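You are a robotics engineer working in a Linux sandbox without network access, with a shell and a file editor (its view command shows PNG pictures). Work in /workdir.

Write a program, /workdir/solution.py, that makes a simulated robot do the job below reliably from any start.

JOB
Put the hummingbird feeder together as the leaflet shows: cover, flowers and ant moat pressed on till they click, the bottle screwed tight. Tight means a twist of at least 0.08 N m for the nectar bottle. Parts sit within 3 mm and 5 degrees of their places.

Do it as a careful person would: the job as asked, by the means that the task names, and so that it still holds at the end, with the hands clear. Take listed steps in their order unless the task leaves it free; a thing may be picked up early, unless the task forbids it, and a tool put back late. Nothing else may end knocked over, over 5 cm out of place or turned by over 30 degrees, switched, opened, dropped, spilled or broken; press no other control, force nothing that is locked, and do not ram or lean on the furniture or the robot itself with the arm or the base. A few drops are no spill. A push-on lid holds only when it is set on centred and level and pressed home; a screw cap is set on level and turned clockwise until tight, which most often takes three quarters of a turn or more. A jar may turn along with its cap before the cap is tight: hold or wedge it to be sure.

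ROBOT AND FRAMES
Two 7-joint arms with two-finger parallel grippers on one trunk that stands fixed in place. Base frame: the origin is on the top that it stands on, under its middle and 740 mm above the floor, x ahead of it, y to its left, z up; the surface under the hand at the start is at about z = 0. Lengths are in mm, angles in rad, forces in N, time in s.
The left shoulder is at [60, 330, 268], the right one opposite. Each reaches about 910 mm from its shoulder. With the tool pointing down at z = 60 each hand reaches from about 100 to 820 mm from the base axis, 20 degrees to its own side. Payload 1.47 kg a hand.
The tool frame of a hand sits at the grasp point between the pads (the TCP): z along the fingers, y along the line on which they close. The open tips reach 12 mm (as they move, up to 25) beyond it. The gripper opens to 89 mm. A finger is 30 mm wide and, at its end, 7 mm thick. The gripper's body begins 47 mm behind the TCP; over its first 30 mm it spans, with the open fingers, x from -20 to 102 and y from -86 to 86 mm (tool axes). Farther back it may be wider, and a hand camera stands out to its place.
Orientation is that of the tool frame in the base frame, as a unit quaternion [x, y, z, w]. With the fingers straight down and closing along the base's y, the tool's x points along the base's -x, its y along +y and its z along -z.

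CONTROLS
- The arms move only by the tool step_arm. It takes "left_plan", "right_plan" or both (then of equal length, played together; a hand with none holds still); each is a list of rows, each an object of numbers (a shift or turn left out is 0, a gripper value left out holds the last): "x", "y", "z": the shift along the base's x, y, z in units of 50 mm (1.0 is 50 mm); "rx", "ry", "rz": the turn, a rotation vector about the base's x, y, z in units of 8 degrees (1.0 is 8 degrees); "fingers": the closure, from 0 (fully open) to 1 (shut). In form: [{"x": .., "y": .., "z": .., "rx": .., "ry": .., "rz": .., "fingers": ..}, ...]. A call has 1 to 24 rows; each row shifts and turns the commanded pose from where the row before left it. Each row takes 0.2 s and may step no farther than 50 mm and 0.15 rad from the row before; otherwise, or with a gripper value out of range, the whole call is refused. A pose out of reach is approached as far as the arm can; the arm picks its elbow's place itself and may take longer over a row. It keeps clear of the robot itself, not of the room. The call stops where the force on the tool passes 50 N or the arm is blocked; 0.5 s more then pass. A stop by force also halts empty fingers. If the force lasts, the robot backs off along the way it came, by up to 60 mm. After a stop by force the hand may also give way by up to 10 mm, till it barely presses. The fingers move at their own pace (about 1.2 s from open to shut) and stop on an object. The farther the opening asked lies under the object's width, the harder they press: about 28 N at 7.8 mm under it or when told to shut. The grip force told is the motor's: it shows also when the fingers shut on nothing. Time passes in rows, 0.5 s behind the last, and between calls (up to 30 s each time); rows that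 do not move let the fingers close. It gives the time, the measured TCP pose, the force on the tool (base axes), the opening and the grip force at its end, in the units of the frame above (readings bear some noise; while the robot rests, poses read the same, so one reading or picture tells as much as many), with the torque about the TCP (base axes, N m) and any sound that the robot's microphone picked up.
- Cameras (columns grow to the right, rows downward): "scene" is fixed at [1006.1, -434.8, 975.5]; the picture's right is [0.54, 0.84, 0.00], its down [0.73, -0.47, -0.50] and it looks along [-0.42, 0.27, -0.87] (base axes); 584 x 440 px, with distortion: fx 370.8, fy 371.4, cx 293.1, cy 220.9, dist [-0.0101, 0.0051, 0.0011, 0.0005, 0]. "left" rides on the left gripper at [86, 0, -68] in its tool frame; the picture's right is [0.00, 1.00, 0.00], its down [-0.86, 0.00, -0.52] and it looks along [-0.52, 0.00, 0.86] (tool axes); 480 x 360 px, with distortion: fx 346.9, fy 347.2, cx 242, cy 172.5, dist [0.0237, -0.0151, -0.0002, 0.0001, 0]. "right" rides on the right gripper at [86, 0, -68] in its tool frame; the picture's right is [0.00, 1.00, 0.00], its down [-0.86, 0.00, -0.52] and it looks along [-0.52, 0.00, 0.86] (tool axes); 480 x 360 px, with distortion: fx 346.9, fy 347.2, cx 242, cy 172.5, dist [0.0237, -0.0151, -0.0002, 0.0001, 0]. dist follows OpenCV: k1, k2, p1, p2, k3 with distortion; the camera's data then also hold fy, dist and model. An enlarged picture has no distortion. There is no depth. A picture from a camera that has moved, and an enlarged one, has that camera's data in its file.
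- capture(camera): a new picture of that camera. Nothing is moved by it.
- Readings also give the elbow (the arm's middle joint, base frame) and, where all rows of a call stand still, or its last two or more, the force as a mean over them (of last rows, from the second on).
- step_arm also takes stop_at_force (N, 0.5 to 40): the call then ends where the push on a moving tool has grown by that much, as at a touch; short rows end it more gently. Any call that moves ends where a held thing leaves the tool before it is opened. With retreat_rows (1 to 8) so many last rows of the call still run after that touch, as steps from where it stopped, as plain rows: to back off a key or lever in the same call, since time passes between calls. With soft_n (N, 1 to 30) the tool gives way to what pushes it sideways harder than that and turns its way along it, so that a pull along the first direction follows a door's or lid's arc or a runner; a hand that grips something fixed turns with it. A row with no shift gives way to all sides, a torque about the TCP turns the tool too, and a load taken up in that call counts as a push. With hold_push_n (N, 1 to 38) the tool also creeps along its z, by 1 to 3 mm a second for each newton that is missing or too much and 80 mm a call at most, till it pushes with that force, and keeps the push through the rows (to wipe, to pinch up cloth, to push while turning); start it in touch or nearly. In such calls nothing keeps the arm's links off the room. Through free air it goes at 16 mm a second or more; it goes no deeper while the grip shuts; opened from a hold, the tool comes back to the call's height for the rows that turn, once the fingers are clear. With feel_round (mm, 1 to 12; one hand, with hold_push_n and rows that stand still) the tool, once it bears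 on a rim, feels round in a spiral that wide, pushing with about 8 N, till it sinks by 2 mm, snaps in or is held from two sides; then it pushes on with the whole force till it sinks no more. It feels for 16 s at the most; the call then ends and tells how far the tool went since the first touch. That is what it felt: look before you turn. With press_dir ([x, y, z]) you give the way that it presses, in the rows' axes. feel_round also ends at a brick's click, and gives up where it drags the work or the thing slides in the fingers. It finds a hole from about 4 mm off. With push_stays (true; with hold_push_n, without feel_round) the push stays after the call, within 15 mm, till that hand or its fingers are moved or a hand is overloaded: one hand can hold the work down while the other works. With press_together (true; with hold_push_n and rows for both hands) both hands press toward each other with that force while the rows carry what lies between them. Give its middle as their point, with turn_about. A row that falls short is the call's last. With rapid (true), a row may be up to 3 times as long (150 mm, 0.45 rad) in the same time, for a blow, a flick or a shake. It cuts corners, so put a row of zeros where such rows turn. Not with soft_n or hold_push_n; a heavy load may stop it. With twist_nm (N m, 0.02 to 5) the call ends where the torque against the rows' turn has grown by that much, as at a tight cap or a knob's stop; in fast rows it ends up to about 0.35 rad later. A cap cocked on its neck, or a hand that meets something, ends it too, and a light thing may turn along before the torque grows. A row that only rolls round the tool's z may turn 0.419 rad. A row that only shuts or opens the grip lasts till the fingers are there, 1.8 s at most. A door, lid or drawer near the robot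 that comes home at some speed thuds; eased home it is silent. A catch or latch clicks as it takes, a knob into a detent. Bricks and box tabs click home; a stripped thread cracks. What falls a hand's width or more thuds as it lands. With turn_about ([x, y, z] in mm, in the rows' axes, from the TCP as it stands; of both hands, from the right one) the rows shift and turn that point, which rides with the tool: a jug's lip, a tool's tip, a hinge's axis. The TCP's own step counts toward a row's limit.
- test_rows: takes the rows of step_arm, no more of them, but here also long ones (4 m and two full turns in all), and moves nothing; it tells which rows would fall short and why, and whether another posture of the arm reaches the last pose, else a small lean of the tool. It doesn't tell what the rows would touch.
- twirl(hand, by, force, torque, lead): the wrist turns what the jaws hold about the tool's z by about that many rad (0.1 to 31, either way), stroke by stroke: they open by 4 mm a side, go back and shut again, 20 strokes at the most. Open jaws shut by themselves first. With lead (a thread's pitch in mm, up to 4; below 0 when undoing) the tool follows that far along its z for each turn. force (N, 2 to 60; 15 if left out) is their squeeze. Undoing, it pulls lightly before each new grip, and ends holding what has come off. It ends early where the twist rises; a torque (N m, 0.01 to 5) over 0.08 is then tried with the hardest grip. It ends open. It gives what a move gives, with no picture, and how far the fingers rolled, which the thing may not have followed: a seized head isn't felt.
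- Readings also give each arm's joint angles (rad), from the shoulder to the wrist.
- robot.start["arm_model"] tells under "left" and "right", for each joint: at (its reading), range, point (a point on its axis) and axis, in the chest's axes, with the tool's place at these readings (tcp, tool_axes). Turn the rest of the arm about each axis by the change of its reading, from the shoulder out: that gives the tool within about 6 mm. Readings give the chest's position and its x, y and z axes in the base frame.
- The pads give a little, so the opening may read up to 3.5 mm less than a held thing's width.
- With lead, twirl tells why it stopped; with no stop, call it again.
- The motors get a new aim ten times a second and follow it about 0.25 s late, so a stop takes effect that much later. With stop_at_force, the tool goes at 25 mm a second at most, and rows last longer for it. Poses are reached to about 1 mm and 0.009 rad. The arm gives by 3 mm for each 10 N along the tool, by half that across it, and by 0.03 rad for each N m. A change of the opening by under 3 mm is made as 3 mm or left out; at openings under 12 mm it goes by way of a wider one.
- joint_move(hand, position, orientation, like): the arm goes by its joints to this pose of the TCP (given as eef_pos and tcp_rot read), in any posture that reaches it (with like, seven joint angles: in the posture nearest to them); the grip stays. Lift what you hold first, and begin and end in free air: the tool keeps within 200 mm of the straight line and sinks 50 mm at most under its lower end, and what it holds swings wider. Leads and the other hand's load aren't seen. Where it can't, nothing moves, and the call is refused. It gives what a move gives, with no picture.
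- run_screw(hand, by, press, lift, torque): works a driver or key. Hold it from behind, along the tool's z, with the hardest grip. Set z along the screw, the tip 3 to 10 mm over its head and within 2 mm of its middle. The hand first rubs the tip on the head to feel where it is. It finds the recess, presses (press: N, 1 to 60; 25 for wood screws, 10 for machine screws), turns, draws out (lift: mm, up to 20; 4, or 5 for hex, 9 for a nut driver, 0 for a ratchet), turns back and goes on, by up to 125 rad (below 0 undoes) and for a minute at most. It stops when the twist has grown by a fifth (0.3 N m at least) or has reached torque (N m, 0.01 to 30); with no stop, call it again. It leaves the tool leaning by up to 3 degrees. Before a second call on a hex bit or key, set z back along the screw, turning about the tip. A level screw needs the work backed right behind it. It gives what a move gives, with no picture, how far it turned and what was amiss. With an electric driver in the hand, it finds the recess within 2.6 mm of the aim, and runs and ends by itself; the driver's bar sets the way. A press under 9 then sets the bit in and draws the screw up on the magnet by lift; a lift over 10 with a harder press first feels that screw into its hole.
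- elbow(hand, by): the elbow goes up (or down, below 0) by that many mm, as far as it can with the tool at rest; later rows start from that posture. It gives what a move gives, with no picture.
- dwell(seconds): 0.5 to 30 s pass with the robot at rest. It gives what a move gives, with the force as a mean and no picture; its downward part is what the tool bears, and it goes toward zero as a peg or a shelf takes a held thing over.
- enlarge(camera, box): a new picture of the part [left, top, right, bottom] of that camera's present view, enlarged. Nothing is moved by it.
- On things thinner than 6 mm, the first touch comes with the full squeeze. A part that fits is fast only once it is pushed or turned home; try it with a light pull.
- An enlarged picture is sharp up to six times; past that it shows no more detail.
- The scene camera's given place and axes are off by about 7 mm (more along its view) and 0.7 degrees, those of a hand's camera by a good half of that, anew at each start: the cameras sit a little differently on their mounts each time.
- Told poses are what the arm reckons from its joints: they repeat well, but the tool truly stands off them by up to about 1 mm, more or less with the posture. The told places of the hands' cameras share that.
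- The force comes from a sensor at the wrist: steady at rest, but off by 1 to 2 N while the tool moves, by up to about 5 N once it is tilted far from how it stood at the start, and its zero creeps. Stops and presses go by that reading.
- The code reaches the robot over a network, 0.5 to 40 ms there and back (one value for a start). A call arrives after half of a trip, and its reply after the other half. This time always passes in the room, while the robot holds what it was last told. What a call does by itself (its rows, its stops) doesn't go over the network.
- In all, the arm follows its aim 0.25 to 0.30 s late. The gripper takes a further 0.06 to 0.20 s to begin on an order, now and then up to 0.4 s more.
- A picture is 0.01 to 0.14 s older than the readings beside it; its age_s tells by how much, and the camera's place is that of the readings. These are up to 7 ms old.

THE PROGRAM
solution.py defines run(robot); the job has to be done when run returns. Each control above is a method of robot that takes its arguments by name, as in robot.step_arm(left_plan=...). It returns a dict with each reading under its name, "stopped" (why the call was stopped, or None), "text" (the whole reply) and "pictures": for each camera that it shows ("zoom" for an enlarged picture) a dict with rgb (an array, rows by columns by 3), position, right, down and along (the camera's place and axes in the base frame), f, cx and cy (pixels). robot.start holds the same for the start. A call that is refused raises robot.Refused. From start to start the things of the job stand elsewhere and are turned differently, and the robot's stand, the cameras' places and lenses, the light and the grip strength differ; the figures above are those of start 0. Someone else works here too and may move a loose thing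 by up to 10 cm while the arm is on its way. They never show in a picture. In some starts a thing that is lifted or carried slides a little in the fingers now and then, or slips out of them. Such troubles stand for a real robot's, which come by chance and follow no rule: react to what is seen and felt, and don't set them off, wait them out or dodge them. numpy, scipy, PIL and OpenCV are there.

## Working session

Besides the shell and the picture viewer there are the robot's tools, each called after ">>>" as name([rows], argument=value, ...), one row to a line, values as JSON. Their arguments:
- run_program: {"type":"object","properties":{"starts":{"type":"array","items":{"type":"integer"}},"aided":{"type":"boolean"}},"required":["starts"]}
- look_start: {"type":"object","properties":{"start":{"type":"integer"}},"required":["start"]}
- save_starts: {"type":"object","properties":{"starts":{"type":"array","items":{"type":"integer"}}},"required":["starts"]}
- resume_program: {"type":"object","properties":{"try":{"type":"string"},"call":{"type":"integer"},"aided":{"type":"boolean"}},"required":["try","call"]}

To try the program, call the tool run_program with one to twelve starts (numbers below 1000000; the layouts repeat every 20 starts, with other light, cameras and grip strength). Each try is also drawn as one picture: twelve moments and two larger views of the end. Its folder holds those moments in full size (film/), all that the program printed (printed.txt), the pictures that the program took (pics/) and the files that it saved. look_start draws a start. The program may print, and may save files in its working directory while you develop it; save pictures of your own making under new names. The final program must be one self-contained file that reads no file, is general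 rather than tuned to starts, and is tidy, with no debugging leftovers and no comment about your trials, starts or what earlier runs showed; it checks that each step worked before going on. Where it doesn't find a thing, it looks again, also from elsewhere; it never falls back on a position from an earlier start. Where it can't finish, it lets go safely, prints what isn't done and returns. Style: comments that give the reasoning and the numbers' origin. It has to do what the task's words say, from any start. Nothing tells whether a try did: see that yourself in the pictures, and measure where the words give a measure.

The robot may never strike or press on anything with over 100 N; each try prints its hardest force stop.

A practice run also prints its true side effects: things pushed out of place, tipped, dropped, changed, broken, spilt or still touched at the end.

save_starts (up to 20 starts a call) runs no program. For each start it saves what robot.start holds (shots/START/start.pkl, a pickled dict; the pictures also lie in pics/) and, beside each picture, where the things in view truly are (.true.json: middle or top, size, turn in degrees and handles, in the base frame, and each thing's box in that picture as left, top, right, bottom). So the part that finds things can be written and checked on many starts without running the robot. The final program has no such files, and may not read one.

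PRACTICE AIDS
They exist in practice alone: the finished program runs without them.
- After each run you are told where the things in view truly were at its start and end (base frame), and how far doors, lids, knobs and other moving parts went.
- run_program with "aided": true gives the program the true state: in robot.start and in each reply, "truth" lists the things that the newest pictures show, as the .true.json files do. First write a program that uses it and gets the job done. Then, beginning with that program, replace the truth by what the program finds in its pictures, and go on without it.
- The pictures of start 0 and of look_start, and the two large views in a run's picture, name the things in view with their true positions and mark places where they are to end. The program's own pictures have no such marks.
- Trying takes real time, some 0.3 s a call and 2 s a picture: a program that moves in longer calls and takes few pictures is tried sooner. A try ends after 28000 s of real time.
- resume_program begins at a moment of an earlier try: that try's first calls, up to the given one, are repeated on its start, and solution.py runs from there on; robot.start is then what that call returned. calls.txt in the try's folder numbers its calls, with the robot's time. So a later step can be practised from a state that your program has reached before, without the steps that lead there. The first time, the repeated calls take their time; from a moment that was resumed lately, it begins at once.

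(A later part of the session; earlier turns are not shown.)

```bash
cd /workdir; cat src/10_base.py src/20_arm.py
```

```text
"""Assembles the hummingbird feeder in the leaflet's order: ring, cover, flowers, bottle, moat.

Lengths are mm and angles rad. A pose is a pair (position, 3x3 rotation) in the base frame.
"""
from contextlib import suppress
from dataclasses import dataclass, replace
from functools import cached_property
from itertools import product

import cv2
import numpy as np
from scipy.spatial.transform import Rotation

X, Y, Z = np.eye(3)
HANDS = ('left', 'right')
DOWN = np.diag([-1.0, 1.0, -1.0])  # fingers down, closing along y, camera on the robot's side
OPEN = 89.0
TALL = 75.0  # no part stands this high on the table


class Failed(Exception):
    """A step did not work; it may be tried again."""


class NoWay(Failed):
    """No clear posture or path was found."""


class Missing(Failed):
    """A part was sought in vain."""


def vec(*values):
    return np.array(values, float)


def unit(v):
    return v / (np.linalg.norm(v, axis=-1, keepdims=True) + 1e-12)


def length(v):
    return float(np.linalg.norm(v))


def turn(rotvec):
    return Rotation.from_rotvec(rotvec).as_matrix()


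def turn_between(start, end):
    return Rotation.from_matrix(end @ start.T).as_rotvec()


def heading(angle):
    return vec(np.cos(angle), np.sin(angle), 0)


def azimuth(v):
    return float(np.arctan2(v[1], v[0]))


def angle_between(a, b):
    return float(np.arccos(np.clip(unit(a) @ unit(b), -1, 1)))


def swing(a, b):
    """The smallest rotation that takes direction a to direction b."""
    axis = np.cross(a, b)
    if length(axis) < 1e-9:
        axis = np.cross(a, X if abs(a[0]) < 0.9 else Y)
    return turn(unit(axis) * angle_between(a, b))


def around(count, start=0.0):
    return start + np.arange(count) * 2 * np.pi / count


COMPASS = np.array([heading(angle) for angle in around(16)])


def compose(a, b):
    return a[0] + a[1] @ b[0], a[1] @ b[1]


def invert(a):
    return -a[1].T @ a[0], a[1].T


def shifted(pose, by):
    return pose[0] + by, pose[1]


def best_of(fits):
    return max(fits, key=lambda each: each[1])


def tip_reach(width):
    """How far the finger tips stand beyond the TCP: they swing on 55 mm links, from 12 mm
    when open to 25 mm when nearly shut."""
    return np.sqrt(55.0 ** 2 - (width / 2 - 9.0) ** 2) - 30.0


# ---------------------------------------------------------------- arm model and path planning

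# The chain of robot.start["arm_model"] with all joints turned back to zero: joints 1, 3, 5, 7
# turn about their link's z, the others about y. The left arm counts the z joints backward.
SHOULDER = {'left': vec(60, 330, 268), 'right': vec(60, -330, 268)}
SENSE = {'left': vec(-1, 1, -1, 1, -1, 1, -1), 'right': np.ones(7)}
LINKS = np.array([[0, 0, 0], [0, 0, 0], [0, 0, 293], [52.5, 0, 0], [-77.5, 0, 342.5], [0, 0, 0],
                  [-76, 0, 97]])
FLANGE_TO_TCP = 149.8
# The joints' ranges less 0.1 rad. Joint 4 also stays bent: the arm does not stretch fully.
JOINT_LOW = vec(-2.95, -1.92, -2.95, 0.73, -2.95, -1.56, -2.95)
JOINT_HIGH = vec(2.95, 1.96, 2.95, 3.06, 2.95, 3.0, 2.95)
ELBOW_SWINGS = (0, 0.5, -0.5, 1.0, -1.0, 1.5, -1.5)

# Balls that fill the left arm's outline as the scene camera shows it: link, x, y, z, radius.
# The right arm is its mirror image.
ARM_BALLS = np.array([
    (0, 0, 0, -240, 62), (0, 0, 0, -170, 50), (0, 0, 0, -115, 50), (0, 0, 0, -60, 50),
    (0, 0, 10, 0, 55), (1, 0, -80, 0, 56), (1, 0, -76, 65, 53), (1, 0, -55, 125, 50),
    (1, 0, 0, 150, 48), (2, 0, 0, -90, 48), (2, 25, 0, -45, 48), (2, 52, -10, 0, 54),
    (3, 0, 76, 0, 54), (3, -35, 70, 45, 51), (3, -70, 55, 95, 47), (3, -77, 0, 115, 46),
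    (3, -77, 0, 170, 43), (4, 0, 0, -120, 43), (4, 0, 45, -70, 40), (4, 0, 58, 0, 47),
    (5, 0, -20, 0, 47), (5, -76, 0, -5, 49), (5, -76, 0, 45, 47), (5, -76, 0, 90, 45)], float)
ARM_LINK = ARM_BALLS[:, 0].astype(int)
# The robot's camera mast on the base origin: foot, bracket, backward-leaning tube and head.
MAST_BALLS = np.array(
    [(0, 0, 20, 50), (0, 0, 60, 44), (30, 0, 100, 34), (-30, 0, 100, 36), (-80, 0, 100, 36),
     (-130, 0, 800, 85)] + [(-10 - 0.254 * h, 0, 110 + h, 26) for h in range(0, 640, 35)], float)
# The robot itself keeps the fingers 85 mm from the axes of the arms' feet.
FOOT_GUARDS = np.array([(*at[:2], z, 78.5) for at in SHOULDER.values() for z in (5, 35, 65, 95)])
NO_BALLS = np.zeros((0, 4))


def hand_balls(width):
    """Balls (x, y, z, radius) that fill the gripper and its camera, in the tool frame."""
    tip, half = tip_reach(width), width / 2
    balls = [(45, 0, -105, 16), (66, 0, -90, 14), (86, 0, -73, 23)]
    for side in (-1, 1):
        balls += [(0, 14 * side, -122, 40), (0, 18 * side, -84, 38),
                  (0, side * (38 + half * 0.6), tip - 70, 20), (0, side * (half + 20), tip - 46, 17)]
        for x in (-11.5, 0, 11.5):
            balls += [(x, side * (half + 3.5), tip - up, 3.7) for up in (3.7, 12, 22)]
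        balls += [(0, side * (half + 7), tip - up, 8) for up in (16, 28)]
    return np.array(balls, float)


def chain(hand, joints):
    """Origins and rotations of the seven links for a batch of joint vectors."""
    joints = np.atleast_2d(joints) * SENSE[hand]
    at = np.tile(SHOULDER[hand], (len(joints), 1))
    rot = np.tile(np.eye(3), (len(joints), 1, 1))
    origins, rotations = [], []
    for i in range(7):
        at = at + rot @ LINKS[i]
        c, s = np.cos(joints[:, i, None]), np.sin(joints[:, i, None])
        x, y, z = rot[..., 0], rot[..., 1], rot[..., 2]
        rot = np.stack([c * x - s * z, y, s * x + c * z] if i % 2 else
                       [c * x + s * y, c * y - s * x, z], -1)
        origins.append(at)
        rotations.append(rot)
    return np.stack(origins, 1), np.stack(rotations, 1)


def tool_of(origins, rotations):
    return origins[:, 6] + rotations[:, 6, :, 2] * FLANGE_TO_TCP, rotations[:, 6] * vec(-1, -1, 1)


def tool_at(hand, joints):
    position, rotation = tool_of(*chain(hand, joints))
    return position[0], rotation[0]


def arm_centres(hand, origins, rotations):
    offsets = ARM_BALLS[:, 1:4] * vec(1, np.sign(SHOULDER[hand][1]), 1)
    return origins[:, ARM_LINK] + np.einsum('nmij,mj->nmi', rotations[:, ARM_LINK], offsets)


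def placed(balls, positions, rotations):
    return positions[:, None] + np.einsum('nij,mj->nmi', rotations, balls[:, :3])


def robot_balls(hand, joints, width):
    links = chain(hand, joints)
    gripper = hand_balls(width)
    return np.vstack([np.c_[arm_centres(hand, *links)[0], ARM_BALLS[:, 4]],
                      np.c_[placed(gripper, *tool_of(*links))[0], gripper[:, 3]]])


def first_postures(hand, positions, rotations, swings, flips):
    """Closed-form postures that ignore the wrist's 76 mm offset; Newton steps finish them."""
    wrist = positions - rotations[:, :, 2] * (FLANGE_TO_TCP + 97) - SHOULDER[hand]
    far = np.clip(np.linalg.norm(wrist, axis=1), 170, 620)
    bend = 0.4 + np.arccos((far ** 2 - 297.7 ** 2 - 351.2 ** 2) / (2 * 297.7 * 351.2))
    out = 52.5 - 77.5 * np.cos(bend) + 342.5 * np.sin(bend)
    vx, vy = out * np.cos(swings), out * np.sin(swings)
    vz = 293 + 77.5 * np.sin(bend) + 342.5 * np.cos(bend)
    lean = np.arccos(np.clip(wrist[:, 2] / np.hypot(vx, vz), -0.95, 0.95)) - np.arctan2(vx, vz)
    joints = np.zeros((len(wrist), 7))
    joints[:, 0] = (np.arctan2(wrist[:, 1], wrist[:, 0])
                    - np.arctan2(vy, np.cos(lean) * vx + np.sin(lean) * vz))
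    joints[:, 1], joints[:, 2], joints[:, 3] = lean, swings, bend
    rest = chain(hand, joints * SENSE[hand])[1][:, 3].transpose(0, 2, 1) @ (rotations * vec(-1, -1, 1))
    joints[:, 4] = np.arctan2(flips * rest[:, 1, 2], flips * rest[:, 0, 2])
    joints[:, 5] = flips * np.arccos(np.clip(rest[:, 2, 2], -1, 1))
    joints[:, 6] = np.arctan2(flips * rest[:, 2, 1], -flips * rest[:, 2, 0])
    return joints * SENSE[hand]


def solve_joints(hand, positions, rotations, joints):
    """Damped Newton steps with joint 3, the elbow's swing, held. Also says which rows arrived."""
    joints, moving = joints.copy(), [0, 1, 3, 4, 5, 6]
    arrived, todo = np.zeros(len(joints), bool), np.arange(len(joints))
    for _ in range(25):
        origins, links = chain(hand, joints[todo])
        at, rot = tool_of(origins, links)
        error = np.c_[(positions[todo] - at) / 300, 0.5 * np.cross(rot, rotations[todo], axis=1).sum(2)]
        done = (np.abs(error).max(1) < 2e-4) & ((rot * rotations[todo]).sum((1, 2)) > 2.9)
        arrived[todo[done]] = True
        axes = np.stack([links[:, i, :, 2 - i % 2] * SENSE[hand][i] for i in moving], 1)
        slope = np.concatenate([np.cross(axes, at[:, None] - origins[:, moving]) / 300, axes], 2)
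        step = np.linalg.solve(slope @ slope.transpose(0, 2, 1) + 1e-3 * np.eye(6),
                               slope @ error[..., None])[..., 0]
        step *= np.minimum(1, 0.4 / (np.abs(step).max(1, keepdims=True) + 1e-9))
        todo, step = todo[~done], step[~done]
        if not len(todo):
            break
        joints[np.ix_(todo, moving)] += step
    joints = (joints + np.pi) % (2 * np.pi) - np.pi
    return joints, arrived & (joints > JOINT_LOW).all(1) & (joints < JOINT_HIGH).all(1)


def ball_gaps(centres, radii, others):
    """Least gap of each row of balls to a fixed set of balls."""
    squares = ((centres ** 2).sum(-1)[..., None] - 2 * centres @ others[:, :3].T
               + (others[:, :3] ** 2).sum(-1))
    return ((np.sqrt(np.maximum(squares, 0)) - others[:, 3]).min(-1) - radii).min(-1)


class Space:
    """What one arm must keep clear of, with its present opening and load.

    Things on the table are upright columns (x, y, radius, top). Walls are not measured: the arm
    stays inside a fence drawn round the places that are known to be free. Gaps come in three
    rows: to the table with what lies low on it, to what stands tall, and to the robot itself."""

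    def __init__(self, hand, width, columns, fixed, free_discs, load=NO_BALLS):
        self.hand, self.columns, self.fixed = hand, columns, fixed
        self.gripper = np.vstack([hand_balls(width), load])
        self.fence = (free_discs[:, :2] @ COMPASS[:, :2].T + free_discs[:, 2:]).max(0)

    def room_gaps(self, centres, radii):
        """The first two rows of gaps, for each single ball."""
        floor = np.minimum(centres[..., 2], (self.fence - centres @ COMPASS.T).min(-1)) - radii
        gaps = np.stack([floor, np.full(floor.shape, 99.0)])
        for tall, row in enumerate(gaps):
            columns = self.columns[(self.columns[:, 3] > TALL) == tall].astype('f4')
            low = centres[..., 2] - radii < columns[:, 3].max(initial=-99) + 40
            if len(columns) and low.any():
                at = centres[low].astype('f4')
                beside = np.hypot(at[:, :1] - columns[:, 0], at[:, 1:2] - columns[:, 1]) - columns[:, 2]
                above = at[:, 2:] - columns[:, 3]
                near = np.where((beside > 0) & (above > 0), np.hypot(beside, above),
                                np.maximum(beside, above)).min(1)
                row[low] = np.minimum(row[low], near - np.broadcast_to(radii, low.shape)[low])
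        return gaps

    def overlaps(self, positions, rotations):
        """How deep the tool and its load stand in things, summed over their balls."""
        gaps = self.room_gaps(placed(self.gripper, positions, rotations), self.gripper[:, 3])
        return np.maximum(-gaps.min(0), 0).sum(-1)

    def tool_gaps(self, positions, rotations):
        centres, radii = placed(self.gripper, positions, rotations), self.gripper[:, 3]
        to_robot = ball_gaps(centres, radii, np.vstack([self.fixed, FOOT_GUARDS])) - 8
        return np.vstack([self.room_gaps(centres, radii).min(-1), to_robot])

    def way_gaps(self, positions, rotations, least):
        """The tool's smallest gap on each way: at its stops, then between them, till it is under least."""
        count, stops = positions.shape[:2]
        gaps = np.full(count, np.inf)
        for share, stop in product((0, 0.5, 0.25, 0.75), range(stops)):
            open_ = gaps >= least
            if open_.any() and (stop or not share):
                at = (1 - share) * positions[open_, stop] + share * positions[open_, stop - 1]
                gaps[open_] = np.minimum(gaps[open_], self.tool_gaps(at, rotations[open_, stop]).min(0))
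        return gaps

    def arm_gaps(self, joints):
        """The links' gaps, less 8 mm for the rough model."""
        links = chain(self.hand, joints)
        centres, radii = arm_centres(self.hand, *links), ARM_BALLS[:, 4]
        to_room = self.room_gaps(centres[:, ARM_LINK > 1], radii[ARM_LINK > 1]).min(-1)
        to_robot = ball_gaps(centres[:, ARM_LINK > 0], radii[ARM_LINK > 0], self.fixed)
        outer = np.concatenate([centres[:, ARM_LINK > 3], placed(self.gripper, *tool_of(*links))], 1)
        sizes = np.r_[radii[ARM_LINK > 3], self.gripper[:, 3]]
        for pick, own in ((slice(None), ARM_LINK < 2), (slice(-len(self.gripper), None), ARM_LINK == 3)):
            apart = np.linalg.norm(outer[:, pick, None] - centres[:, None, own], axis=-1) - radii[own]
            to_robot = np.minimum(to_robot, (apart.min(-1) - sizes[pick]).min(-1))
        return np.vstack([to_room, to_robot]) - 8

    def gaps(self, joints):
        return np.minimum(self.arm_gaps(joints), self.tool_gaps(*tool_of(*chain(self.hand, joints))))

    def postures(self, ways, now=None, least_gap=0.0):
        """For ways (equally long lists of poses, gone through in straight lines) the cost and the
        first joint vector of the best posture of each; the cost is infinite where none is clear.
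        The cost favours room to spare, a raised elbow, joints off their ends and little travel."""
        positions = np.array([[pose[0] for pose in way] for way in ways])
        rotations = np.array([[pose[1] for pose in way] for way in ways])
        count, stops = positions.shape[:2]
        costs, best = np.full(count, np.inf), np.zeros((count, 7))
        room = self.way_gaps(positions, rotations, least_gap)
        wrists = positions - rotations[..., 2] * (FLANGE_TO_TCP + 97) - SHOULDER[self.hand]
        usable = (room >= least_gap) & (np.linalg.norm(wrists, axis=-1).max(1) < 720)
        way, swings, flips = (grid.ravel() for grid in np.meshgrid(np.flatnonzero(usable), ELBOW_SWINGS,
                                                                  (1.0, -1.0), indexing='ij'))
        if not len(way):
            return costs, best
        first = joints = first_postures(self.hand, positions[way, 0], rotations[way, 0], swings, flips)
        cost = 0.5 * swings ** 2 + 0.6 * (flips < 0) + 0.12 * np.clip(8 - room[way], 0, None)
        for stop in range(stops):
            reached, good = solve_joints(self.hand, positions[way, stop], rotations[way, stop], joints)
            if stop:
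                good &= np.abs(reached - joints).max(1) < 1.0
            way, cost, joints = way[good], cost[good], reached[good]
            first = first[good] if stop else joints
            if not len(way):
                return costs, best
            gaps = self.arm_gaps(joints).min(0)
            spare = np.minimum(joints - JOINT_LOW, JOINT_HIGH - joints).min(1)
            strain = 0.05 * np.clip(25 - gaps, 0, None) + 4 * np.clip(0.25 - spare, 0, None)
            cost = cost + np.where(gaps > 0, strain / stops, np.inf)
        if now is not None:
            travel = np.abs(first - now)
            cost = cost + 0.2 * travel.max(1) + 0.05 * travel.sum(1)
        for i in np.argsort(-cost):
            costs[way[i]], best[way[i]] = cost[i], first[i]
        return costs, best

    def path(self, start, goal, trail, spare, search):
        """Joint vectors whose straight joint-space legs are clear by spare mm, or None. It tries
        the direct way, ways over the top and back along the trail; with search set, any way."""
        at_ends = self.gaps(np.array([start, goal])).T[..., None]
        # The robot's own way strays some mm from such a leg, and what is tall is easily upset.
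        spares = spare * vec(1, 2.2, 1)[:, None]

        def free_share(a, b):
            steps = np.linspace(a, b, int(np.abs(b - a) @ vec(30, 30, 20, 20, 12, 12, 6)) + 3)
            # Right beside an end that itself has less to spare, less will do.
            wanted = np.minimum(spares, np.minimum(*(
                gaps - 3 + 1.7 * spares * np.abs(steps - end).max(1)
                for gaps, end in zip(at_ends, (start, goal)))))
            for i in range(0, len(steps), 20):
                clear = (self.gaps(steps[i:i + 20]) >= wanted[:, i:i + 20]).all(0)
                if not clear.all():
                    return max(i + clear.argmin() - 1, 0) / (len(steps) - 1)
            return 1.0

        def raised(joints, by):
            at, rotation = tool_at(self.hand, joints)
            higher, good = solve_joints(self.hand, (at + by * Z)[None], rotation[None], joints[None])
            return list(higher[good])

        def shortened(nodes):
            legs, i = [], 0
            while i < len(nodes) - 1:
                i = next((j for j in range(len(nodes) - 1, i, -1)
                          if free_share(nodes[i], nodes[j]) == 1), None)
                if i is None:
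                    return None
                legs.append(nodes[i])
            return legs

        if search:
            nodes = grown_path(start, goal, free_share)
            return nodes and shortened(nodes)
        for by, back in ((40, []), (110, []), (220, []), (110, trail[::-1])):
            legs = shortened([start] + raised(start, by) + back + raised((start + goal) / 2, by)
                             + raised(goal, by) + [goal])
            if legs:
                return legs
        return None


def grown_path(start, goal, free_share):
    """Grows a tree from each end, one toward random postures and the other after it, till they
    meet. free_share(a, b) tells how much of the way from a to b is clear."""
    random = np.random.default_rng(0)
    low = np.maximum(np.minimum(start, goal) - 0.9, JOINT_LOW)
    high = np.minimum(np.maximum(start, goal) + 0.9, JOINT_HIGH)
    trees = [[start]], [[goal]]  # each node is kept as the whole branch that leads to it

    def grow(tree, aim, most):
        branch = min(tree, key=lambda each: length(each[-1] - aim))
        step = (aim - branch[-1]) * min(1, most / (length(aim - branch[-1]) + 1e-9))
        share = free_share(branch[-1], branch[-1] + step)
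        if share == 1 or share * length(step) > 0.05:
            tree.append(branch + [branch[-1] + share * step])
        return tree[-1][-1]

    for round_ in range(300):
        leader, follower = trees[round_ % 2], trees[1 - round_ % 2]
        aim = random.uniform(low, high)
        if round_ % 6 > 1:  # mostly plain postures, with the elbow up and the fingers down
            aim[[2, 4, 5]] = 0, 0, np.clip(np.pi - aim[1] - aim[3], JOINT_LOW[5], JOINT_HIGH[5])
        reached = grow(leader, aim, 0.8)
        if length(grow(follower, reached, np.inf) - reached) < 1e-6:
            return trees[0][-1] + trees[1][-1][-2::-1]
    return None
```

```bash
cd /workdir; cat src/40_rig.py
```

```text
# ---------------------------------------------------------------- moving and looking

# In transit the hand stays over all that may lie on the table unseen.
UNSEEN = np.array([[0, 0, 5000, 45.0]])


def other(hand):
    return 'left' if hand == 'right' else 'right'


def outward(hand):
    return np.sign(SHOULDER[hand][1])


def from_shoulder(hand, places):
    return np.linalg.norm((places - SHOULDER[hand])[..., :2], axis=-1)


def camera_pose(at, along):
    """The tool pose that puts its camera at a place, looking along a way, with the picture level."""
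    along = unit(along)
    right = unit(np.cross(Z, along))
    return compose((at, np.c_[right, np.cross(along, right), along]), invert(CAMERA_MOUNT))


def drawn_back(pose, by):
    return shifted(pose, -by * pose[1][:, 2])


class Rig:
    """The robot with its latest readings and what is known to be in its way. One arm works at a
    time; the other waits, folded up high."""

    def __init__(self, robot):
        self.robot, self.now, self.parked = robot, dict(robot.start), set()
        self.clicked = False  # whether a click was heard since a part was last brought to its seat
        self.fits = 0  # how many push fits hold, by their sounds: they snap home and pop apart
        self.zero = {hand: np.zeros(3) for hand in HANDS}  # what the force sensors read untouched
        self.correction = {hand: NO_CORRECTION for hand in HANDS}
        self.calibration = {hand: 0.0 for hand in HANDS}
        self.mount = {hand: compose(invert(self.pose(hand)), told_pose(robot.start['pictures'][hand]))
                      for hand in HANDS}
        self.load = {hand: NO_BALLS for hand in HANDS}
        self.waiting = {hand: self.balls(hand)[:5] for hand in HANDS}  # each arm as last parked
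        self.trail = {hand: [] for hand in HANDS}  # the postures that each arm has gone through
        self.obstacles = {}
        # No wall stands within these discs (x, y, radius): round the mast, round the arms' feet,
        # which need this room to turn, round the hands as they started and straight ahead.
        self.free = [(0, 0, 125), (480, 0, 250)]
        for hand in HANDS:
            self.free += [(*SHOULDER[hand][:2], 190), (*self.pose(hand)[0][:2], 120), (400, 300 * outward(hand), 200)]

    def call(self, control, **arguments):
        reply = getattr(self.robot, control)(**arguments)
        self.now.update(reply)
        heard = str(reply.get('heard'))
        self.clicked |= 'snap' in heard
        self.fits += heard.count('snap') - heard.count('pop')
        return reply

    def pose(self, hand):
        return np.array(self.now[hand + '_eef_pos']), Rotation.from_quat(self.now[hand + '_tcp_rot']).as_matrix()

    def joints(self, hand):
        return np.array(self.now[hand + '_joint angles'])

    def width(self, hand):
        return self.now[hand + '_gripper_width']

    def twist(self, hand):
        return self.now[hand + '_wrist_torque'][2]

    def force(self, hand):
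        return self.now[hand + '_force'] - self.zero[hand]

    def force_at_rest(self, hand):
        self.call('dwell', seconds=0.5)
        return self.force(hand)

    def tare(self, hand):
        self.zero[hand] += self.force_at_rest(hand)

    def balls(self, hand):
        (at, rotation), load = self.pose(hand), self.load[hand]
        return np.vstack([robot_balls(hand, self.joints(hand), self.width(hand)),
                          np.c_[at + load[:, :3] @ rotation.T, load[:, 3]]])

    def columns(self, without=()):
        return np.vstack([NO_BALLS] + [each for thing, each in self.obstacles.items() if thing not in without])

    def space(self, hand, width=None, without=(), extra=NO_BALLS, loaded=True, planning=False):
        """The room for one arm. For planning, the other arm counts as parked."""
        columns = np.vstack([extra, self.columns(without)])
        second = self.waiting[other(hand)] if planning else self.balls(other(hand))
        fixed = np.vstack([MAST_BALLS, second])
        return Space(hand, self.width(hand) if width is None else width, columns, fixed,
                     np.array(self.free, float), self.load[hand] if loaded else NO_BALLS)

    def free_hands(self, place):
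        """The empty hands, first the one that is handier for a place or is at work already."""
        return sorted((hand for hand in HANDS if not len(self.load[hand])), key=lambda hand: (
            max(abs(from_shoulder(hand, place) - 420), 130) + 100 * (hand in self.parked)))

    def use(self, hand):
        self.park(other(hand))
        self.parked.discard(hand)

    def park(self, hand, best=0.9):
        """Folds an arm up, if it can be turned outward by the best angle."""
        if hand not in self.parked:
            options = list(product((0.9, 0.45, 0.0), around(6)))
            ways = [[(SHOULDER[hand] + 210 * heading(out * outward(hand)) + 290 * Z, turn(yaw * Z) @ DOWN)]
                    for out, yaw in options]
            self.reach(hand, ways, np.array([2 * abs(out - best) for out, _ in options]))
            self.parked.add(hand)
            self.waiting[hand] = self.balls(hand)

    def reach(self, hand, ways, extra_costs=0.0, space=None, least_gap=0.0):
        """Travels to the first pose of the cheapest of the ways and returns that way's index."""
        costs, joints = (space or self.space(hand)).postures(ways, self.joints(hand), least_gap)
        costs = costs + extra_costs
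        order = [int(i) for i in np.argsort(costs) if np.isfinite(costs[i])]
        for count, spare, search in ((4, 12, False), (1, 12, True), (4, 5, False), (3, 3, True)):
            for i in order[:count]:
                legs = self.space(hand, extra=UNSEEN).path(self.joints(hand), joints[i],
                                                           self.trail[hand][-6:], spare, search)
                if legs and all(self.leg(hand, each) for each in legs):
                    return i
        raise NoWay(f'the {hand} hand finds no way there')

    def leg(self, hand, joints, splits=2):
        """Goes by the joints to a posture. False if the robot refuses that."""
        position, rotation = tool_at(hand, joints)
        try:
            reply = self.call('joint_move', hand=hand, position=position.tolist(), like=joints.tolist(),
                              orientation=Rotation.from_matrix(rotation).as_quat().tolist())
        except self.robot.Refused:
            # A leg that bulges too far from the straight line is refused; its halves bulge less.
            middle = (self.joints(hand) + joints) / 2
            return splits > 0 and self.leg(hand, middle, splits - 1) and self.leg(hand, joints, splits - 1)
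        if reply['stopped']:
            raise Failed(f'the {hand} arm was stopped: {reply["stopped"]}')
        self.trail[hand].append(joints)
        return True

    def step(self, hand, rows, **options):
        """Plays rows and says why they were stopped, if they were."""
        return self.call('step_arm', **{hand + '_plan': rows}, **options)['stopped']

    def rows(self, hand, pose):
        at, rotation = self.pose(hand)
        shift, spin = pose[0] - at, turn_between(rotation, pose[1])
        count = int(np.ceil(max(length(shift) / 30, length(spin) / 0.12, 1)))
        values = np.r_[shift / 50, np.degrees(spin) / 8] / count
        return [dict(zip(('x', 'y', 'z', 'rx', 'ry', 'rz'), values.tolist()))] * min(count, 24)

    def line(self, hand, pose):
        stopped = self.step(hand, self.rows(hand, pose))
        if 'left the tool' in str(stopped):  # no obstacle; the opening tells what is still held
            stopped = self.step(hand, self.rows(hand, pose))
        if stopped:
            raise Failed(f'the {hand} arm was stopped: {stopped}')

    def shift(self, hand, by):
        self.line(hand, shifted(self.pose(hand), by))

    def feel(self, hand, pose, force=3.5):
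        """Goes straight to a pose unless it touches something. Returns how far short it ended."""
        self.step(hand, self.rows(hand, pose), stop_at_force=force)
        return length(pose[0] - self.pose(hand)[0])

    def push(self, hand, force):
        """Bears straight down with a force, which lasts till the next move."""
        self.step(hand, [{}] * 2, hold_push_n=force, press_dir=[0, 0, -1])

    def roll(self, hand, angle, step, **options):
        """Turns the hand about the upright, clockwise from above, in rows of at most step rad."""
        count = min(int(abs(angle) / step) + 1, 24)
        return self.step(hand, [{'rz': -np.degrees(np.clip(angle / count, -step, step)) / 8}] * count, **options)

    def spin(self, hand):
        """The last joint's angle, counted clockwise from above when the fingers point down."""
        return self.joints(hand)[6] * SENSE[hand][6]

    def free_roll(self, hand, without):
        """The least and the most spin to which the hand can roll from where it is."""
        spins = np.linspace(-2.9, 2.9, 59)
        joints = np.tile(self.joints(hand), (len(spins), 1))
        joints[:, 6] = spins * SENSE[hand][6]
        blocked = spins[self.space(hand, without=without).gaps(joints).min(0) < 3]
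        first = blocked[blocked < self.spin(hand)].max(initial=-3.0) + 0.1
        last = blocked[blocked >= self.spin(hand)].min(initial=3.0) - 0.1
        if last - first < 1.9:
            raise NoWay(f'the {hand} hand has no room to turn')
        return first, last

    def fingers(self, hand, width):
        self.step(hand, [{'fingers': float(np.clip(1 - width / OPEN, 0, 1))}])

    def view_of(self, hand, picture):
        return View(picture, hand, self.correction[hand], {each: self.balls(each) for each in HANDS},
                    self.mount[hand], self.width(hand))

    def capture(self, hand):
        return self.view_of(hand, self.call('capture', camera=hand)['pictures'][hand])

    def enlarge(self, hand, box):
        return self.view_of(hand, self.call('enlarge', camera=hand, box=[float(b) for b in box])['pictures']['zoom'])

    def close_up(self, hand, point, size):
        """An enlarged picture, at least size mm wide and high, round a point."""
        picture = self.robot.start['pictures'][hand]
        at, axes = compose(compose(self.pose(hand), self.mount[hand]), self.correction[hand])
        x, y, depth = (point - at) @ axes
        high, wide = picture['rgb'].shape[:2]
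        half = vec(wide, high) / 2 * np.clip(picture['f'] * size / max(depth, 1) / high, 1 / 6, 1)
        middle = vec(picture['cx'], picture['cy']) + picture['f'] * vec(x, y) / max(depth, 1)
        middle = np.clip(middle, half, vec(wide, high) - half)
        view = self.enlarge(hand, np.r_[middle - half, middle + half])
        view.far = depth
        return view

    def calibrate(self, hand):
        """Finds how the camera truly sits from where it shows the open fingers, which stand in the
        picture's lower corners. Before a dark background it is tried again at the next stop."""
        if self.calibration[hand] > 0.9 or self.width(hand) < OPEN - 2:
            return
        views = [self.enlarge(hand, box) for box in ((0, 210, 200, 360), (280, 210, 480, 360))]
        for view in views:
            view.robot_mask[:] = 0
        tool, camera = views[0].tool, (views[0].at, views[0].axes)
        # The camera may sit 10 mm off, but the fit only holds on to edges within about 3 mm.
        steps = (0, 4, -4, 8, -8)
        for off in sorted((vec(right, 0, along) for right in steps for along in steps), key=length):
            seen, share = fit(fingers_shape(self.width(hand)), shifted(tool, camera[1] @ off), views,
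                              (4, 4, 4, 0.005, 0.005, 0.005), (7, 5, 3, 2, 1, 0.6), tool[1])
            if share > self.calibration[hand]:
                self.calibration[hand] = share
                self.correction[hand] = compose(invert(views[0].told), compose(tool, compose(invert(seen), camera)))
            if share > 0.9:
                return

    def aim(self, hand, point, distance, spread, shunned=()):
        """Puts the camera at a distance from a point, with a free sight of all within spread mm of
        it, and if it can not from the shunned directions."""
        sides = np.array([heading(yaw) * np.cos(up) + Z * np.sin(up) for yaw in around(12) for up in (1.3, 1.05, 0.8, 0.55)])
        space = self.space(hand)
        steps = np.linspace(0.3, 0.9, 9)
        sight = point + distance * steps[:, None] * sides[:, None]
        widths = spread * (1 - steps)
        robot = np.vstack([space.fixed, self.balls(hand)[:5]])
        blocked = -np.minimum(space.room_gaps(sight, widths).min((0, 2)), ball_gaps(sight, widths, robot))
        costs = 2 * np.abs(np.arcsin(sides[:, 2]) - 1.05) + 0.15 * np.clip(blocked, 0, 40)
        for side in shunned:
            costs += 1.5 * (sides @ side > 0.85)
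        return sides[self.reach(hand, [[camera_pose(point + side * distance, -side)] for side in sides], costs, least_gap=12)]
```

```bash
cd /workdir; cat src/50_table.py
```

```text
# ---------------------------------------------------------------- keeping track of the parts

# Where each hand's camera surveys from, 540 mm up (x, y outward, heading in degrees): ahead, out
# to its own side, back at the robot's feet and across the middle.
SURVEY_STOPS = (400, 250, 12), (370, 250, 100), (590, 260, 180), (380, 400, -90)
NOT_SURVEYED = np.array([[0, 0, 5000, 290.0]])  # higher than the leaflet
SPOTS = np.array([(x, y, 0.0) for x in range(100, 720, 15) for y in range(-450, 451, 15)])


class Part:
    """One thing on the table. Its pose is None while it is missing, and rough till a close view
    bears it out."""

    def __init__(self, kind):
        self.kind, self.shape, self.name = kind, kind.shape, kind.name
        self.pose = self.view = None
        self.last_place = None  # where it was before it went missing
        self.missed_at = []  # where it was looked for in vain
        self.seen_from = []  # the directions of the close looks so far
        self.misses = []  # the hands and grips that were tried on it
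        self.taken_from = []  # the tool's rotations in those tries
        self.given_room_by = []  # the things that were moved out of its way
        self.leeway = 150  # whoever laid it down had this much room for a hand round it
        self.failures = 0  # how often in a row it was not got hold of
        self.tries = self.doubts = 0

    @property
    def place(self):
        return self.shape.middle(self.pose)

    def grasps(self, grip):
        """The tool's poses for a grip. Being round, a lying part counts as rolled to x upward."""
        at, rotation = self.pose
        if lying(self.pose):
            rotation = leaning(tilt_of(self.pose), [azimuth(-rotation[:, 2])])[0]
        return [compose((at, rotation), pose) for pose in grip.poses]

    def doubt(self, why):
        """A picture that doesn't bear the part out stops the work on it. But the light may be at
        fault, so each third time the fingers' touch has to do."""
        self.doubts += 1
        if self.doubts % 3:
            raise Failed(f'the {self.name} {why}')


class Table:
    """Where the parts are, loose or mounted in the feeder, and how they are found again."""

    def __init__(self, rig):
        self.rig, self.leaflet = rig, None
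        names = ('basin', 'ring', 'cover', 'bottle', 'moat', 'board') + ('flower',) * 4
        self.parts = [Part(KINDS[name]) for name in names]
        self.basin, self.ring, self.cover, self.bottle, self.moat, self.board = self.parts[:6]
        self.flowers = self.parts[6:]
        self.frame = np.zeros(3), np.eye(3)  # the feeder's foot, with x toward a port of the cover
        self.mounted = {}  # for each part in the feeder, where its foot is in that frame
        self.standing_room = [(0, 0)] + [SHOULDER[hand][:2] for hand in HANDS]

    @property
    def anchor(self):
        """The mounted part that shows best where the feeder is."""
        return [part for part in (self.basin, self.ring, self.cover) if part in self.mounted][-1]

    def note(self, part, pose, view=None):
        """Records a pose, with the view that bears it out."""
        if part in self.mounted:
            return self.note_mounted(part, pose, view)
        part.pose, part.view = pose, view
        if pose is None:
            self.rig.obstacles.pop(part, None)
        else:
            self.rig.obstacles[part] = part.shape.columns(pose) + (view is None) * vec(0, 0, 5, 5)
        if view is not None:
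            self.rig.free.append((*part.place[:2], part.leeway))

    def note_mounted(self, part, pose, view):
        """The feeder counts as standing where it was, till a close view shows it elsewhere."""
        if view is None:
            part.pose = pose or compose(self.frame, (self.mounted[part], np.eye(3)))
            return
        # The cover looks the same each quarter turn; the nearest keeps the ports' order.
        turned = azimuth(pose[1][:, 0] @ self.frame[1]) if part is self.cover else 0
        self.set_frame(pose[0], turn(((turned + np.pi / 4) % (np.pi / 2) - np.pi / 4) * Z) @ self.frame[1])

    def set_frame(self, place, rotation):
        self.frame = place * (1, 1, 0), rotation
        for part, seat in self.mounted.items():
            self.mount(part, seat)

    def mount(self, part, seat):
        self.mounted[part] = seat
        part.pose = compose(self.frame, (seat, np.eye(3)))
        self.rig.obstacles[part] = part.shape.columns(part.pose)

    def unmount(self, part):
        del self.mounted[part]
        self.note(part, part.pose)

    def seats(self, part):
        """Where a part can go, in the feeder's frame: on the axis, or in a port that is free."""
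        if part not in self.flowers:
            return [part.kind.seat * Z]
        return [port + part.kind.seat * Z for port in PORTS
                if all(length((seat - port)[:2]) > 1 for seat in self.mounted.values())]

    def place_of(self, seat):
        return self.frame[0] + self.frame[1] @ seat

    def floors(self, part):
        """A function that gives the heights on which the part can lie at a place, likeliest first."""
        def heights(place):
            if part in self.mounted:
                return [self.mounted[part][2]]
            raised = []  # heights, each with how far inside its edge the place is
            if self.board.pose is not None and part is not self.board:
                local = (place - self.board.pose[0]) @ self.board.pose[1]
                raised.append((12.0, (vec(172.5, 35) - np.abs(local[:2])).min()))
            off_axis = length((place - self.frame[0])[:2])
            if self.cover in self.mounted:
                raised.append((43.0, 63 - off_axis))
            for seat in self.seats(part) if self.mounted else ():
                apart = length((place - self.place_of(seat))[:2])
                raised.append((seat[2] + part.kind.loose, -apart / 2))
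            on_spokes = self.ring in self.mounted and part in self.flowers and 53 < off_axis < 100
            return (sorted((height for height, inside in raised if inside > -10), reverse=True)
                    + [0.0] * all(inside < 10 for _, inside in raised) + [33.0] * on_spokes)
        return heights

    def spot_costs(self, places, part, room, ignored=()):
        """How bad places are for setting a part down with room mm round its middle. Both hands
        should get there with the fingers down, and turn all round without meeting what is tall."""
        columns = self.rig.columns([part, *ignored])
        beside = np.linalg.norm(places[:, None, :2] - columns[:, :2], axis=-1) - columns[:, 2]
        known = np.array(self.standing_room, float)
        shortfalls = (
            (room - beside.min(1, initial=room), 12),
            (part.shape.size / 2 + 10 - beside.min(1, initial=room), 1),
            (175 - beside[:, columns[:, 3] > 100].min(1, initial=175), 15),
            (240 - np.linalg.norm(places, axis=1), 15),  # the mast
            (50 + outside_by(known[outline_of(known)], places[:, :2]), 20),  # the table's edge
            *((np.abs(from_shoulder(hand, places) - 445) - 155, 25) for hand in HANDS))
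        return sum(np.maximum(short, 0) / per_unit for short, per_unit in shortfalls)

    def neighbours(self, part, within):
        """The other parts that lie within some mm of a part's middle, the nearest first."""
        gaps = {each: (np.linalg.norm(columns[:, :2] - part.place[:2], axis=1) - columns[:, 2]).min()
                for each, columns in self.rig.obstacles.items() if each in self.parts and each is not part}
        return sorted((each for each in gaps if gaps[each] < within), key=gaps.get)

    def free_spot(self, part, near, room):
        """The best place a little way from a given one, and its cost."""
        away = np.linalg.norm((SPOTS - near)[:, :2], axis=1)
        costs = self.spot_costs(SPOTS, part, room) + np.abs(away - 70) / 1000
        return SPOTS[costs.argmin()], costs.min()

    def survey(self):
        """Looks over all that the arms can reach, in stereo pairs that also show what is tall."""
        rig, pairs = self.rig, []
        rig.obstacles.setdefault('tall', NOT_SURVEYED)
        for hand in sorted(HANDS, key=lambda each: each in rig.parked):
            rig.use(hand)
            stops = [(vec(x, y * outward(hand), 540), np.radians(way * outward(hand)))
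                     for x, y, way in SURVEY_STOPS]
            while stops:
                poses = [camera_pose(at, heading(way + aside) * 0.62 - Z * 0.79)
                         for at, way in stops for aside in (0, 0.25, -0.25)]
                ways = [[shifted(pose, side * 30 * pose[1][:, 1]) for side in sides]
                        for pose in poses for sides in ((1, -1), (-1, 1))]
                try:
                    choice = rig.reach(hand, ways, np.tile([0, 0, 0.6, 0.6, 0.6, 0.6], len(stops)))
                except NoWay:
                    break  # the other stops overlap these
                rig.calibrate(hand)
                first = rig.capture(hand)
                rig.line(hand, ways[choice][1])
                pairs.append((first, rig.capture(hand)))
                del stops[choice // 6]
        if not pairs:
            raise Failed('no camera gets a view of the table')
        if not self.mounted:
            self.leaflet, rig.obstacles['tall'] = tall_things(pairs)
            if self.leaflet is not None:
                self.standing_room += [corner[:2] for corner in self.leaflet[:2]]
        return [view for pair in pairs for view in pair]

    def take_stock(self):
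        views = self.survey()
        self.spot(views, [part for part in self.parts if part.pose is None])
        if self.board.pose is not None:
            sockets = self.board.place + SOCKETS @ self.board.pose[1].T
            views.sort(key=lambda view: -view.shows(sockets).sum() * view.pixels_per_mm(sockets[1]))
            self.refine_board(views[:3])

    def refine_board(self, views):
        """Its long edges fit as well end for end or slid along, so those are tried too."""
        (at, rotation), found = self.board.pose, []
        for end, slide in product((0, np.pi), [0] + both_ways(10, 20, 32)):
            pose, share = fit(BOARD, (at + slide * rotation[:, 0], rotation @ turn(end * Z)), views,
                              (10, 10, 0.2, 0.002, 0.002, 0.05), (12, 8, 5, 3, 2))
            found.append((pose, share - 0.01 * end - length(pose[0] - at) / 1000))
        pose, share = best_of(found)
        if share > self.board.kind.enough:
            self.note(self.board, pose, views[0])

    def spot(self, views, parts, bounds=REACHED):
        """Gives each missing part the best place in the views that nothing else explains."""
        alike = {part.shape.colour for part in parts if part not in self.mounted}
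        for view in views:
            for each in self.mounted:
                if each.shape.colour in alike:
                    view.hide(each.shape, each.pose, 6)
        top = TopView(views, self.leaflet, *bounds)
        if self.mounted:
            top.vouch_for(self.frame[0], 100)
        places = {kind: top.places(kind.pattern, kind.half) for kind in {each.kind for each in parts}}
        for part in parts:
            def merit(found):
                score, place, _ = found
                for each in self.parts:
                    if (each.pose is not None and each not in self.mounted
                            and each.shape.colour == part.shape.colour
                            and length((each.place - place)[:2]) < each.shape.size / 2):
                        score -= 1 if each.kind is part.kind or each.view is not None else 0.3
                return score - self.is_mounted_at(part, place, 45)

            def rank(found):
                return merit(found) - 0.25 * sum(length((at - found[1])[:2]) < 30 for at in part.missed_at)

            best = max((found for found in places[part.kind] if merit(found) > 0.33), key=rank, default=None)
            if best is not None:
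                self.guess(part, best[1], turn(best[2] * Z) @ part.kind.rests[0][0])
                self.standing_room.append(best[1][:2])

    def is_mounted_at(self, part, place, within):
        """Whether another part of its kind sits in the feeder there. To pull at that one would lift
        the whole feeder."""
        return any(each.kind is part.kind and each is not part and length((self.place_of(seat) - place)[:2]) < within
                   for each, seat in self.mounted.items())

    def guess(self, part, place, rotation):
        self.note(part, part.shape.standing(rotation, place, self.floors(part)(place)[0]))

    def look_at(self, place, distance, spread, shunned=()):
        """Aims an empty hand's camera at a place. Returns the hand, if one gets a view of it, and
        the side that it looks from."""
        for hand in self.rig.free_hands(place):
            self.rig.use(hand)
            for farther in (1, 1.5, 2.2):
                try:
                    return hand, self.rig.aim(hand, place, distance * farther, spread, shunned)
                except NoWay:
                    continue
        return None, None

    def searches(self, part):
        """Views in which to seek a missing part, each with the corners of what they show well: twice
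        from higher up over its last place, then of the whole table, for a few guesses."""
        sides = []
        for _ in range(0 if part.last_place is None else 2):
            hand, side = self.look_at(part.last_place, 400, 100, sides)
            if hand:
                sides.append(side)
                yield [self.rig.capture(hand)], (part.last_place[:2] - 330, part.last_place[:2] + 330)
        yield from [(self.survey(), REACHED)] * 4

    def locate(self, part):
        """Looks closely at a part, and seeks it if it isn't where it was."""
        if part.pose is not None:
            part.last_place = part.place * (1, 1, 0)
            if self.study(part):
                return
        if part in self.flowers and any(each in self.mounted for each in self.flowers):
            self.locate(self.cover)  # to tell it from those in the feeder, which may have shifted
        for views, bounds in self.searches(part):
            self.spot(views, [part], bounds)
            if part.pose is not None and self.study(part):
                return
        raise Missing(f'the {part.name} is nowhere to be seen')

    def study(self, part):
        """Takes a close look at a part, and at what lies so near that the fingers must mind it."""
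        size = part.shape.size
        hand, side = self.look_at(part.place, 165 + 0.55 * size, size / 2, part.seen_from[-2:])
        part.seen_from += [side] * bool(hand)
        if not hand or not self.identify(part, hand):
            part.missed_at.append(part.place)
            self.note(part, None)
            return False
        for each in self.neighbours(part, size / 2 + 30):
            if each is self.board or (each.view is None and each not in self.mounted):
                self.identify(each, hand)
        return True

    def close_up(self, part, hand, margin):
        """A picture of a part without what stands before it, is mounted over it or looks like it."""
        view = self.rig.close_up(hand, part.place, part.shape.size + margin)
        order = list(self.mounted)
        rank = order.index(part) if part in order else len(order)
        for each in self.parts:
            if each is part or each.pose is None or (each.view is None and each not in order):
                continue
            if each.kind is part.kind or each in order[rank:]:
                view.hide(each.shape, each.pose)
            elif part not in order or each not in order:
                view.hide(each.shape, each.pose, before=part.place)
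        return view

    def identify(self, part, hand):
        """Finds a part's pose anew in a picture from where the hand is."""
        view = self.close_up(part, hand, 60)
        if part is self.board:
            return self.refine_board([view])
        pose, share = recognise(part.kind, view, part.place, self.floors(part))
        return self.accept(part, spokes_turned(pose, view) if part is self.ring else pose, share, view)

    def confirm(self, part, hand):
        """Sees that a loose part is still as it was, if enough of it shows from where the hand is."""
        view = self.close_up(part, hand, 50)
        return shown_share(part.shape, part.pose, view) < 0.35 or self.accept(
            part, *measure(part.shape, part.pose, view, self.floors(part)), view)

    def track(self, hand, held=None):
        """Measures where the feeder is now, looking past the part that the hand holds. For the moat
        the bottle tells it better still, as that is half as far from the camera."""
        def follow(part, reaches):
            view = self.close_up(part, hand, 20)
            if held is not None:
                view.hide(held.part.shape, compose(view.tool, held.pose))
            slack = 6, 6, 0.3, 0.003, 0.003, 0.15
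            return self.accept(part, *fit(part.shape, part.pose, [view], slack, reaches), view)

        found = follow(self.anchor, (12, 8, 5, 3, 2, 1.2))
        if found and (self.moat in self.mounted or held and held.part is self.moat):
            follow(self.bottle, (5, 3, 2, 1.2))
        return found

    def accept(self, part, pose, share, view):
        good = share > part.kind.enough and not self.is_mounted_at(part, part.shape.middle(pose), 22)
        if good:
            self.note(part, pose, view)
        return good
```

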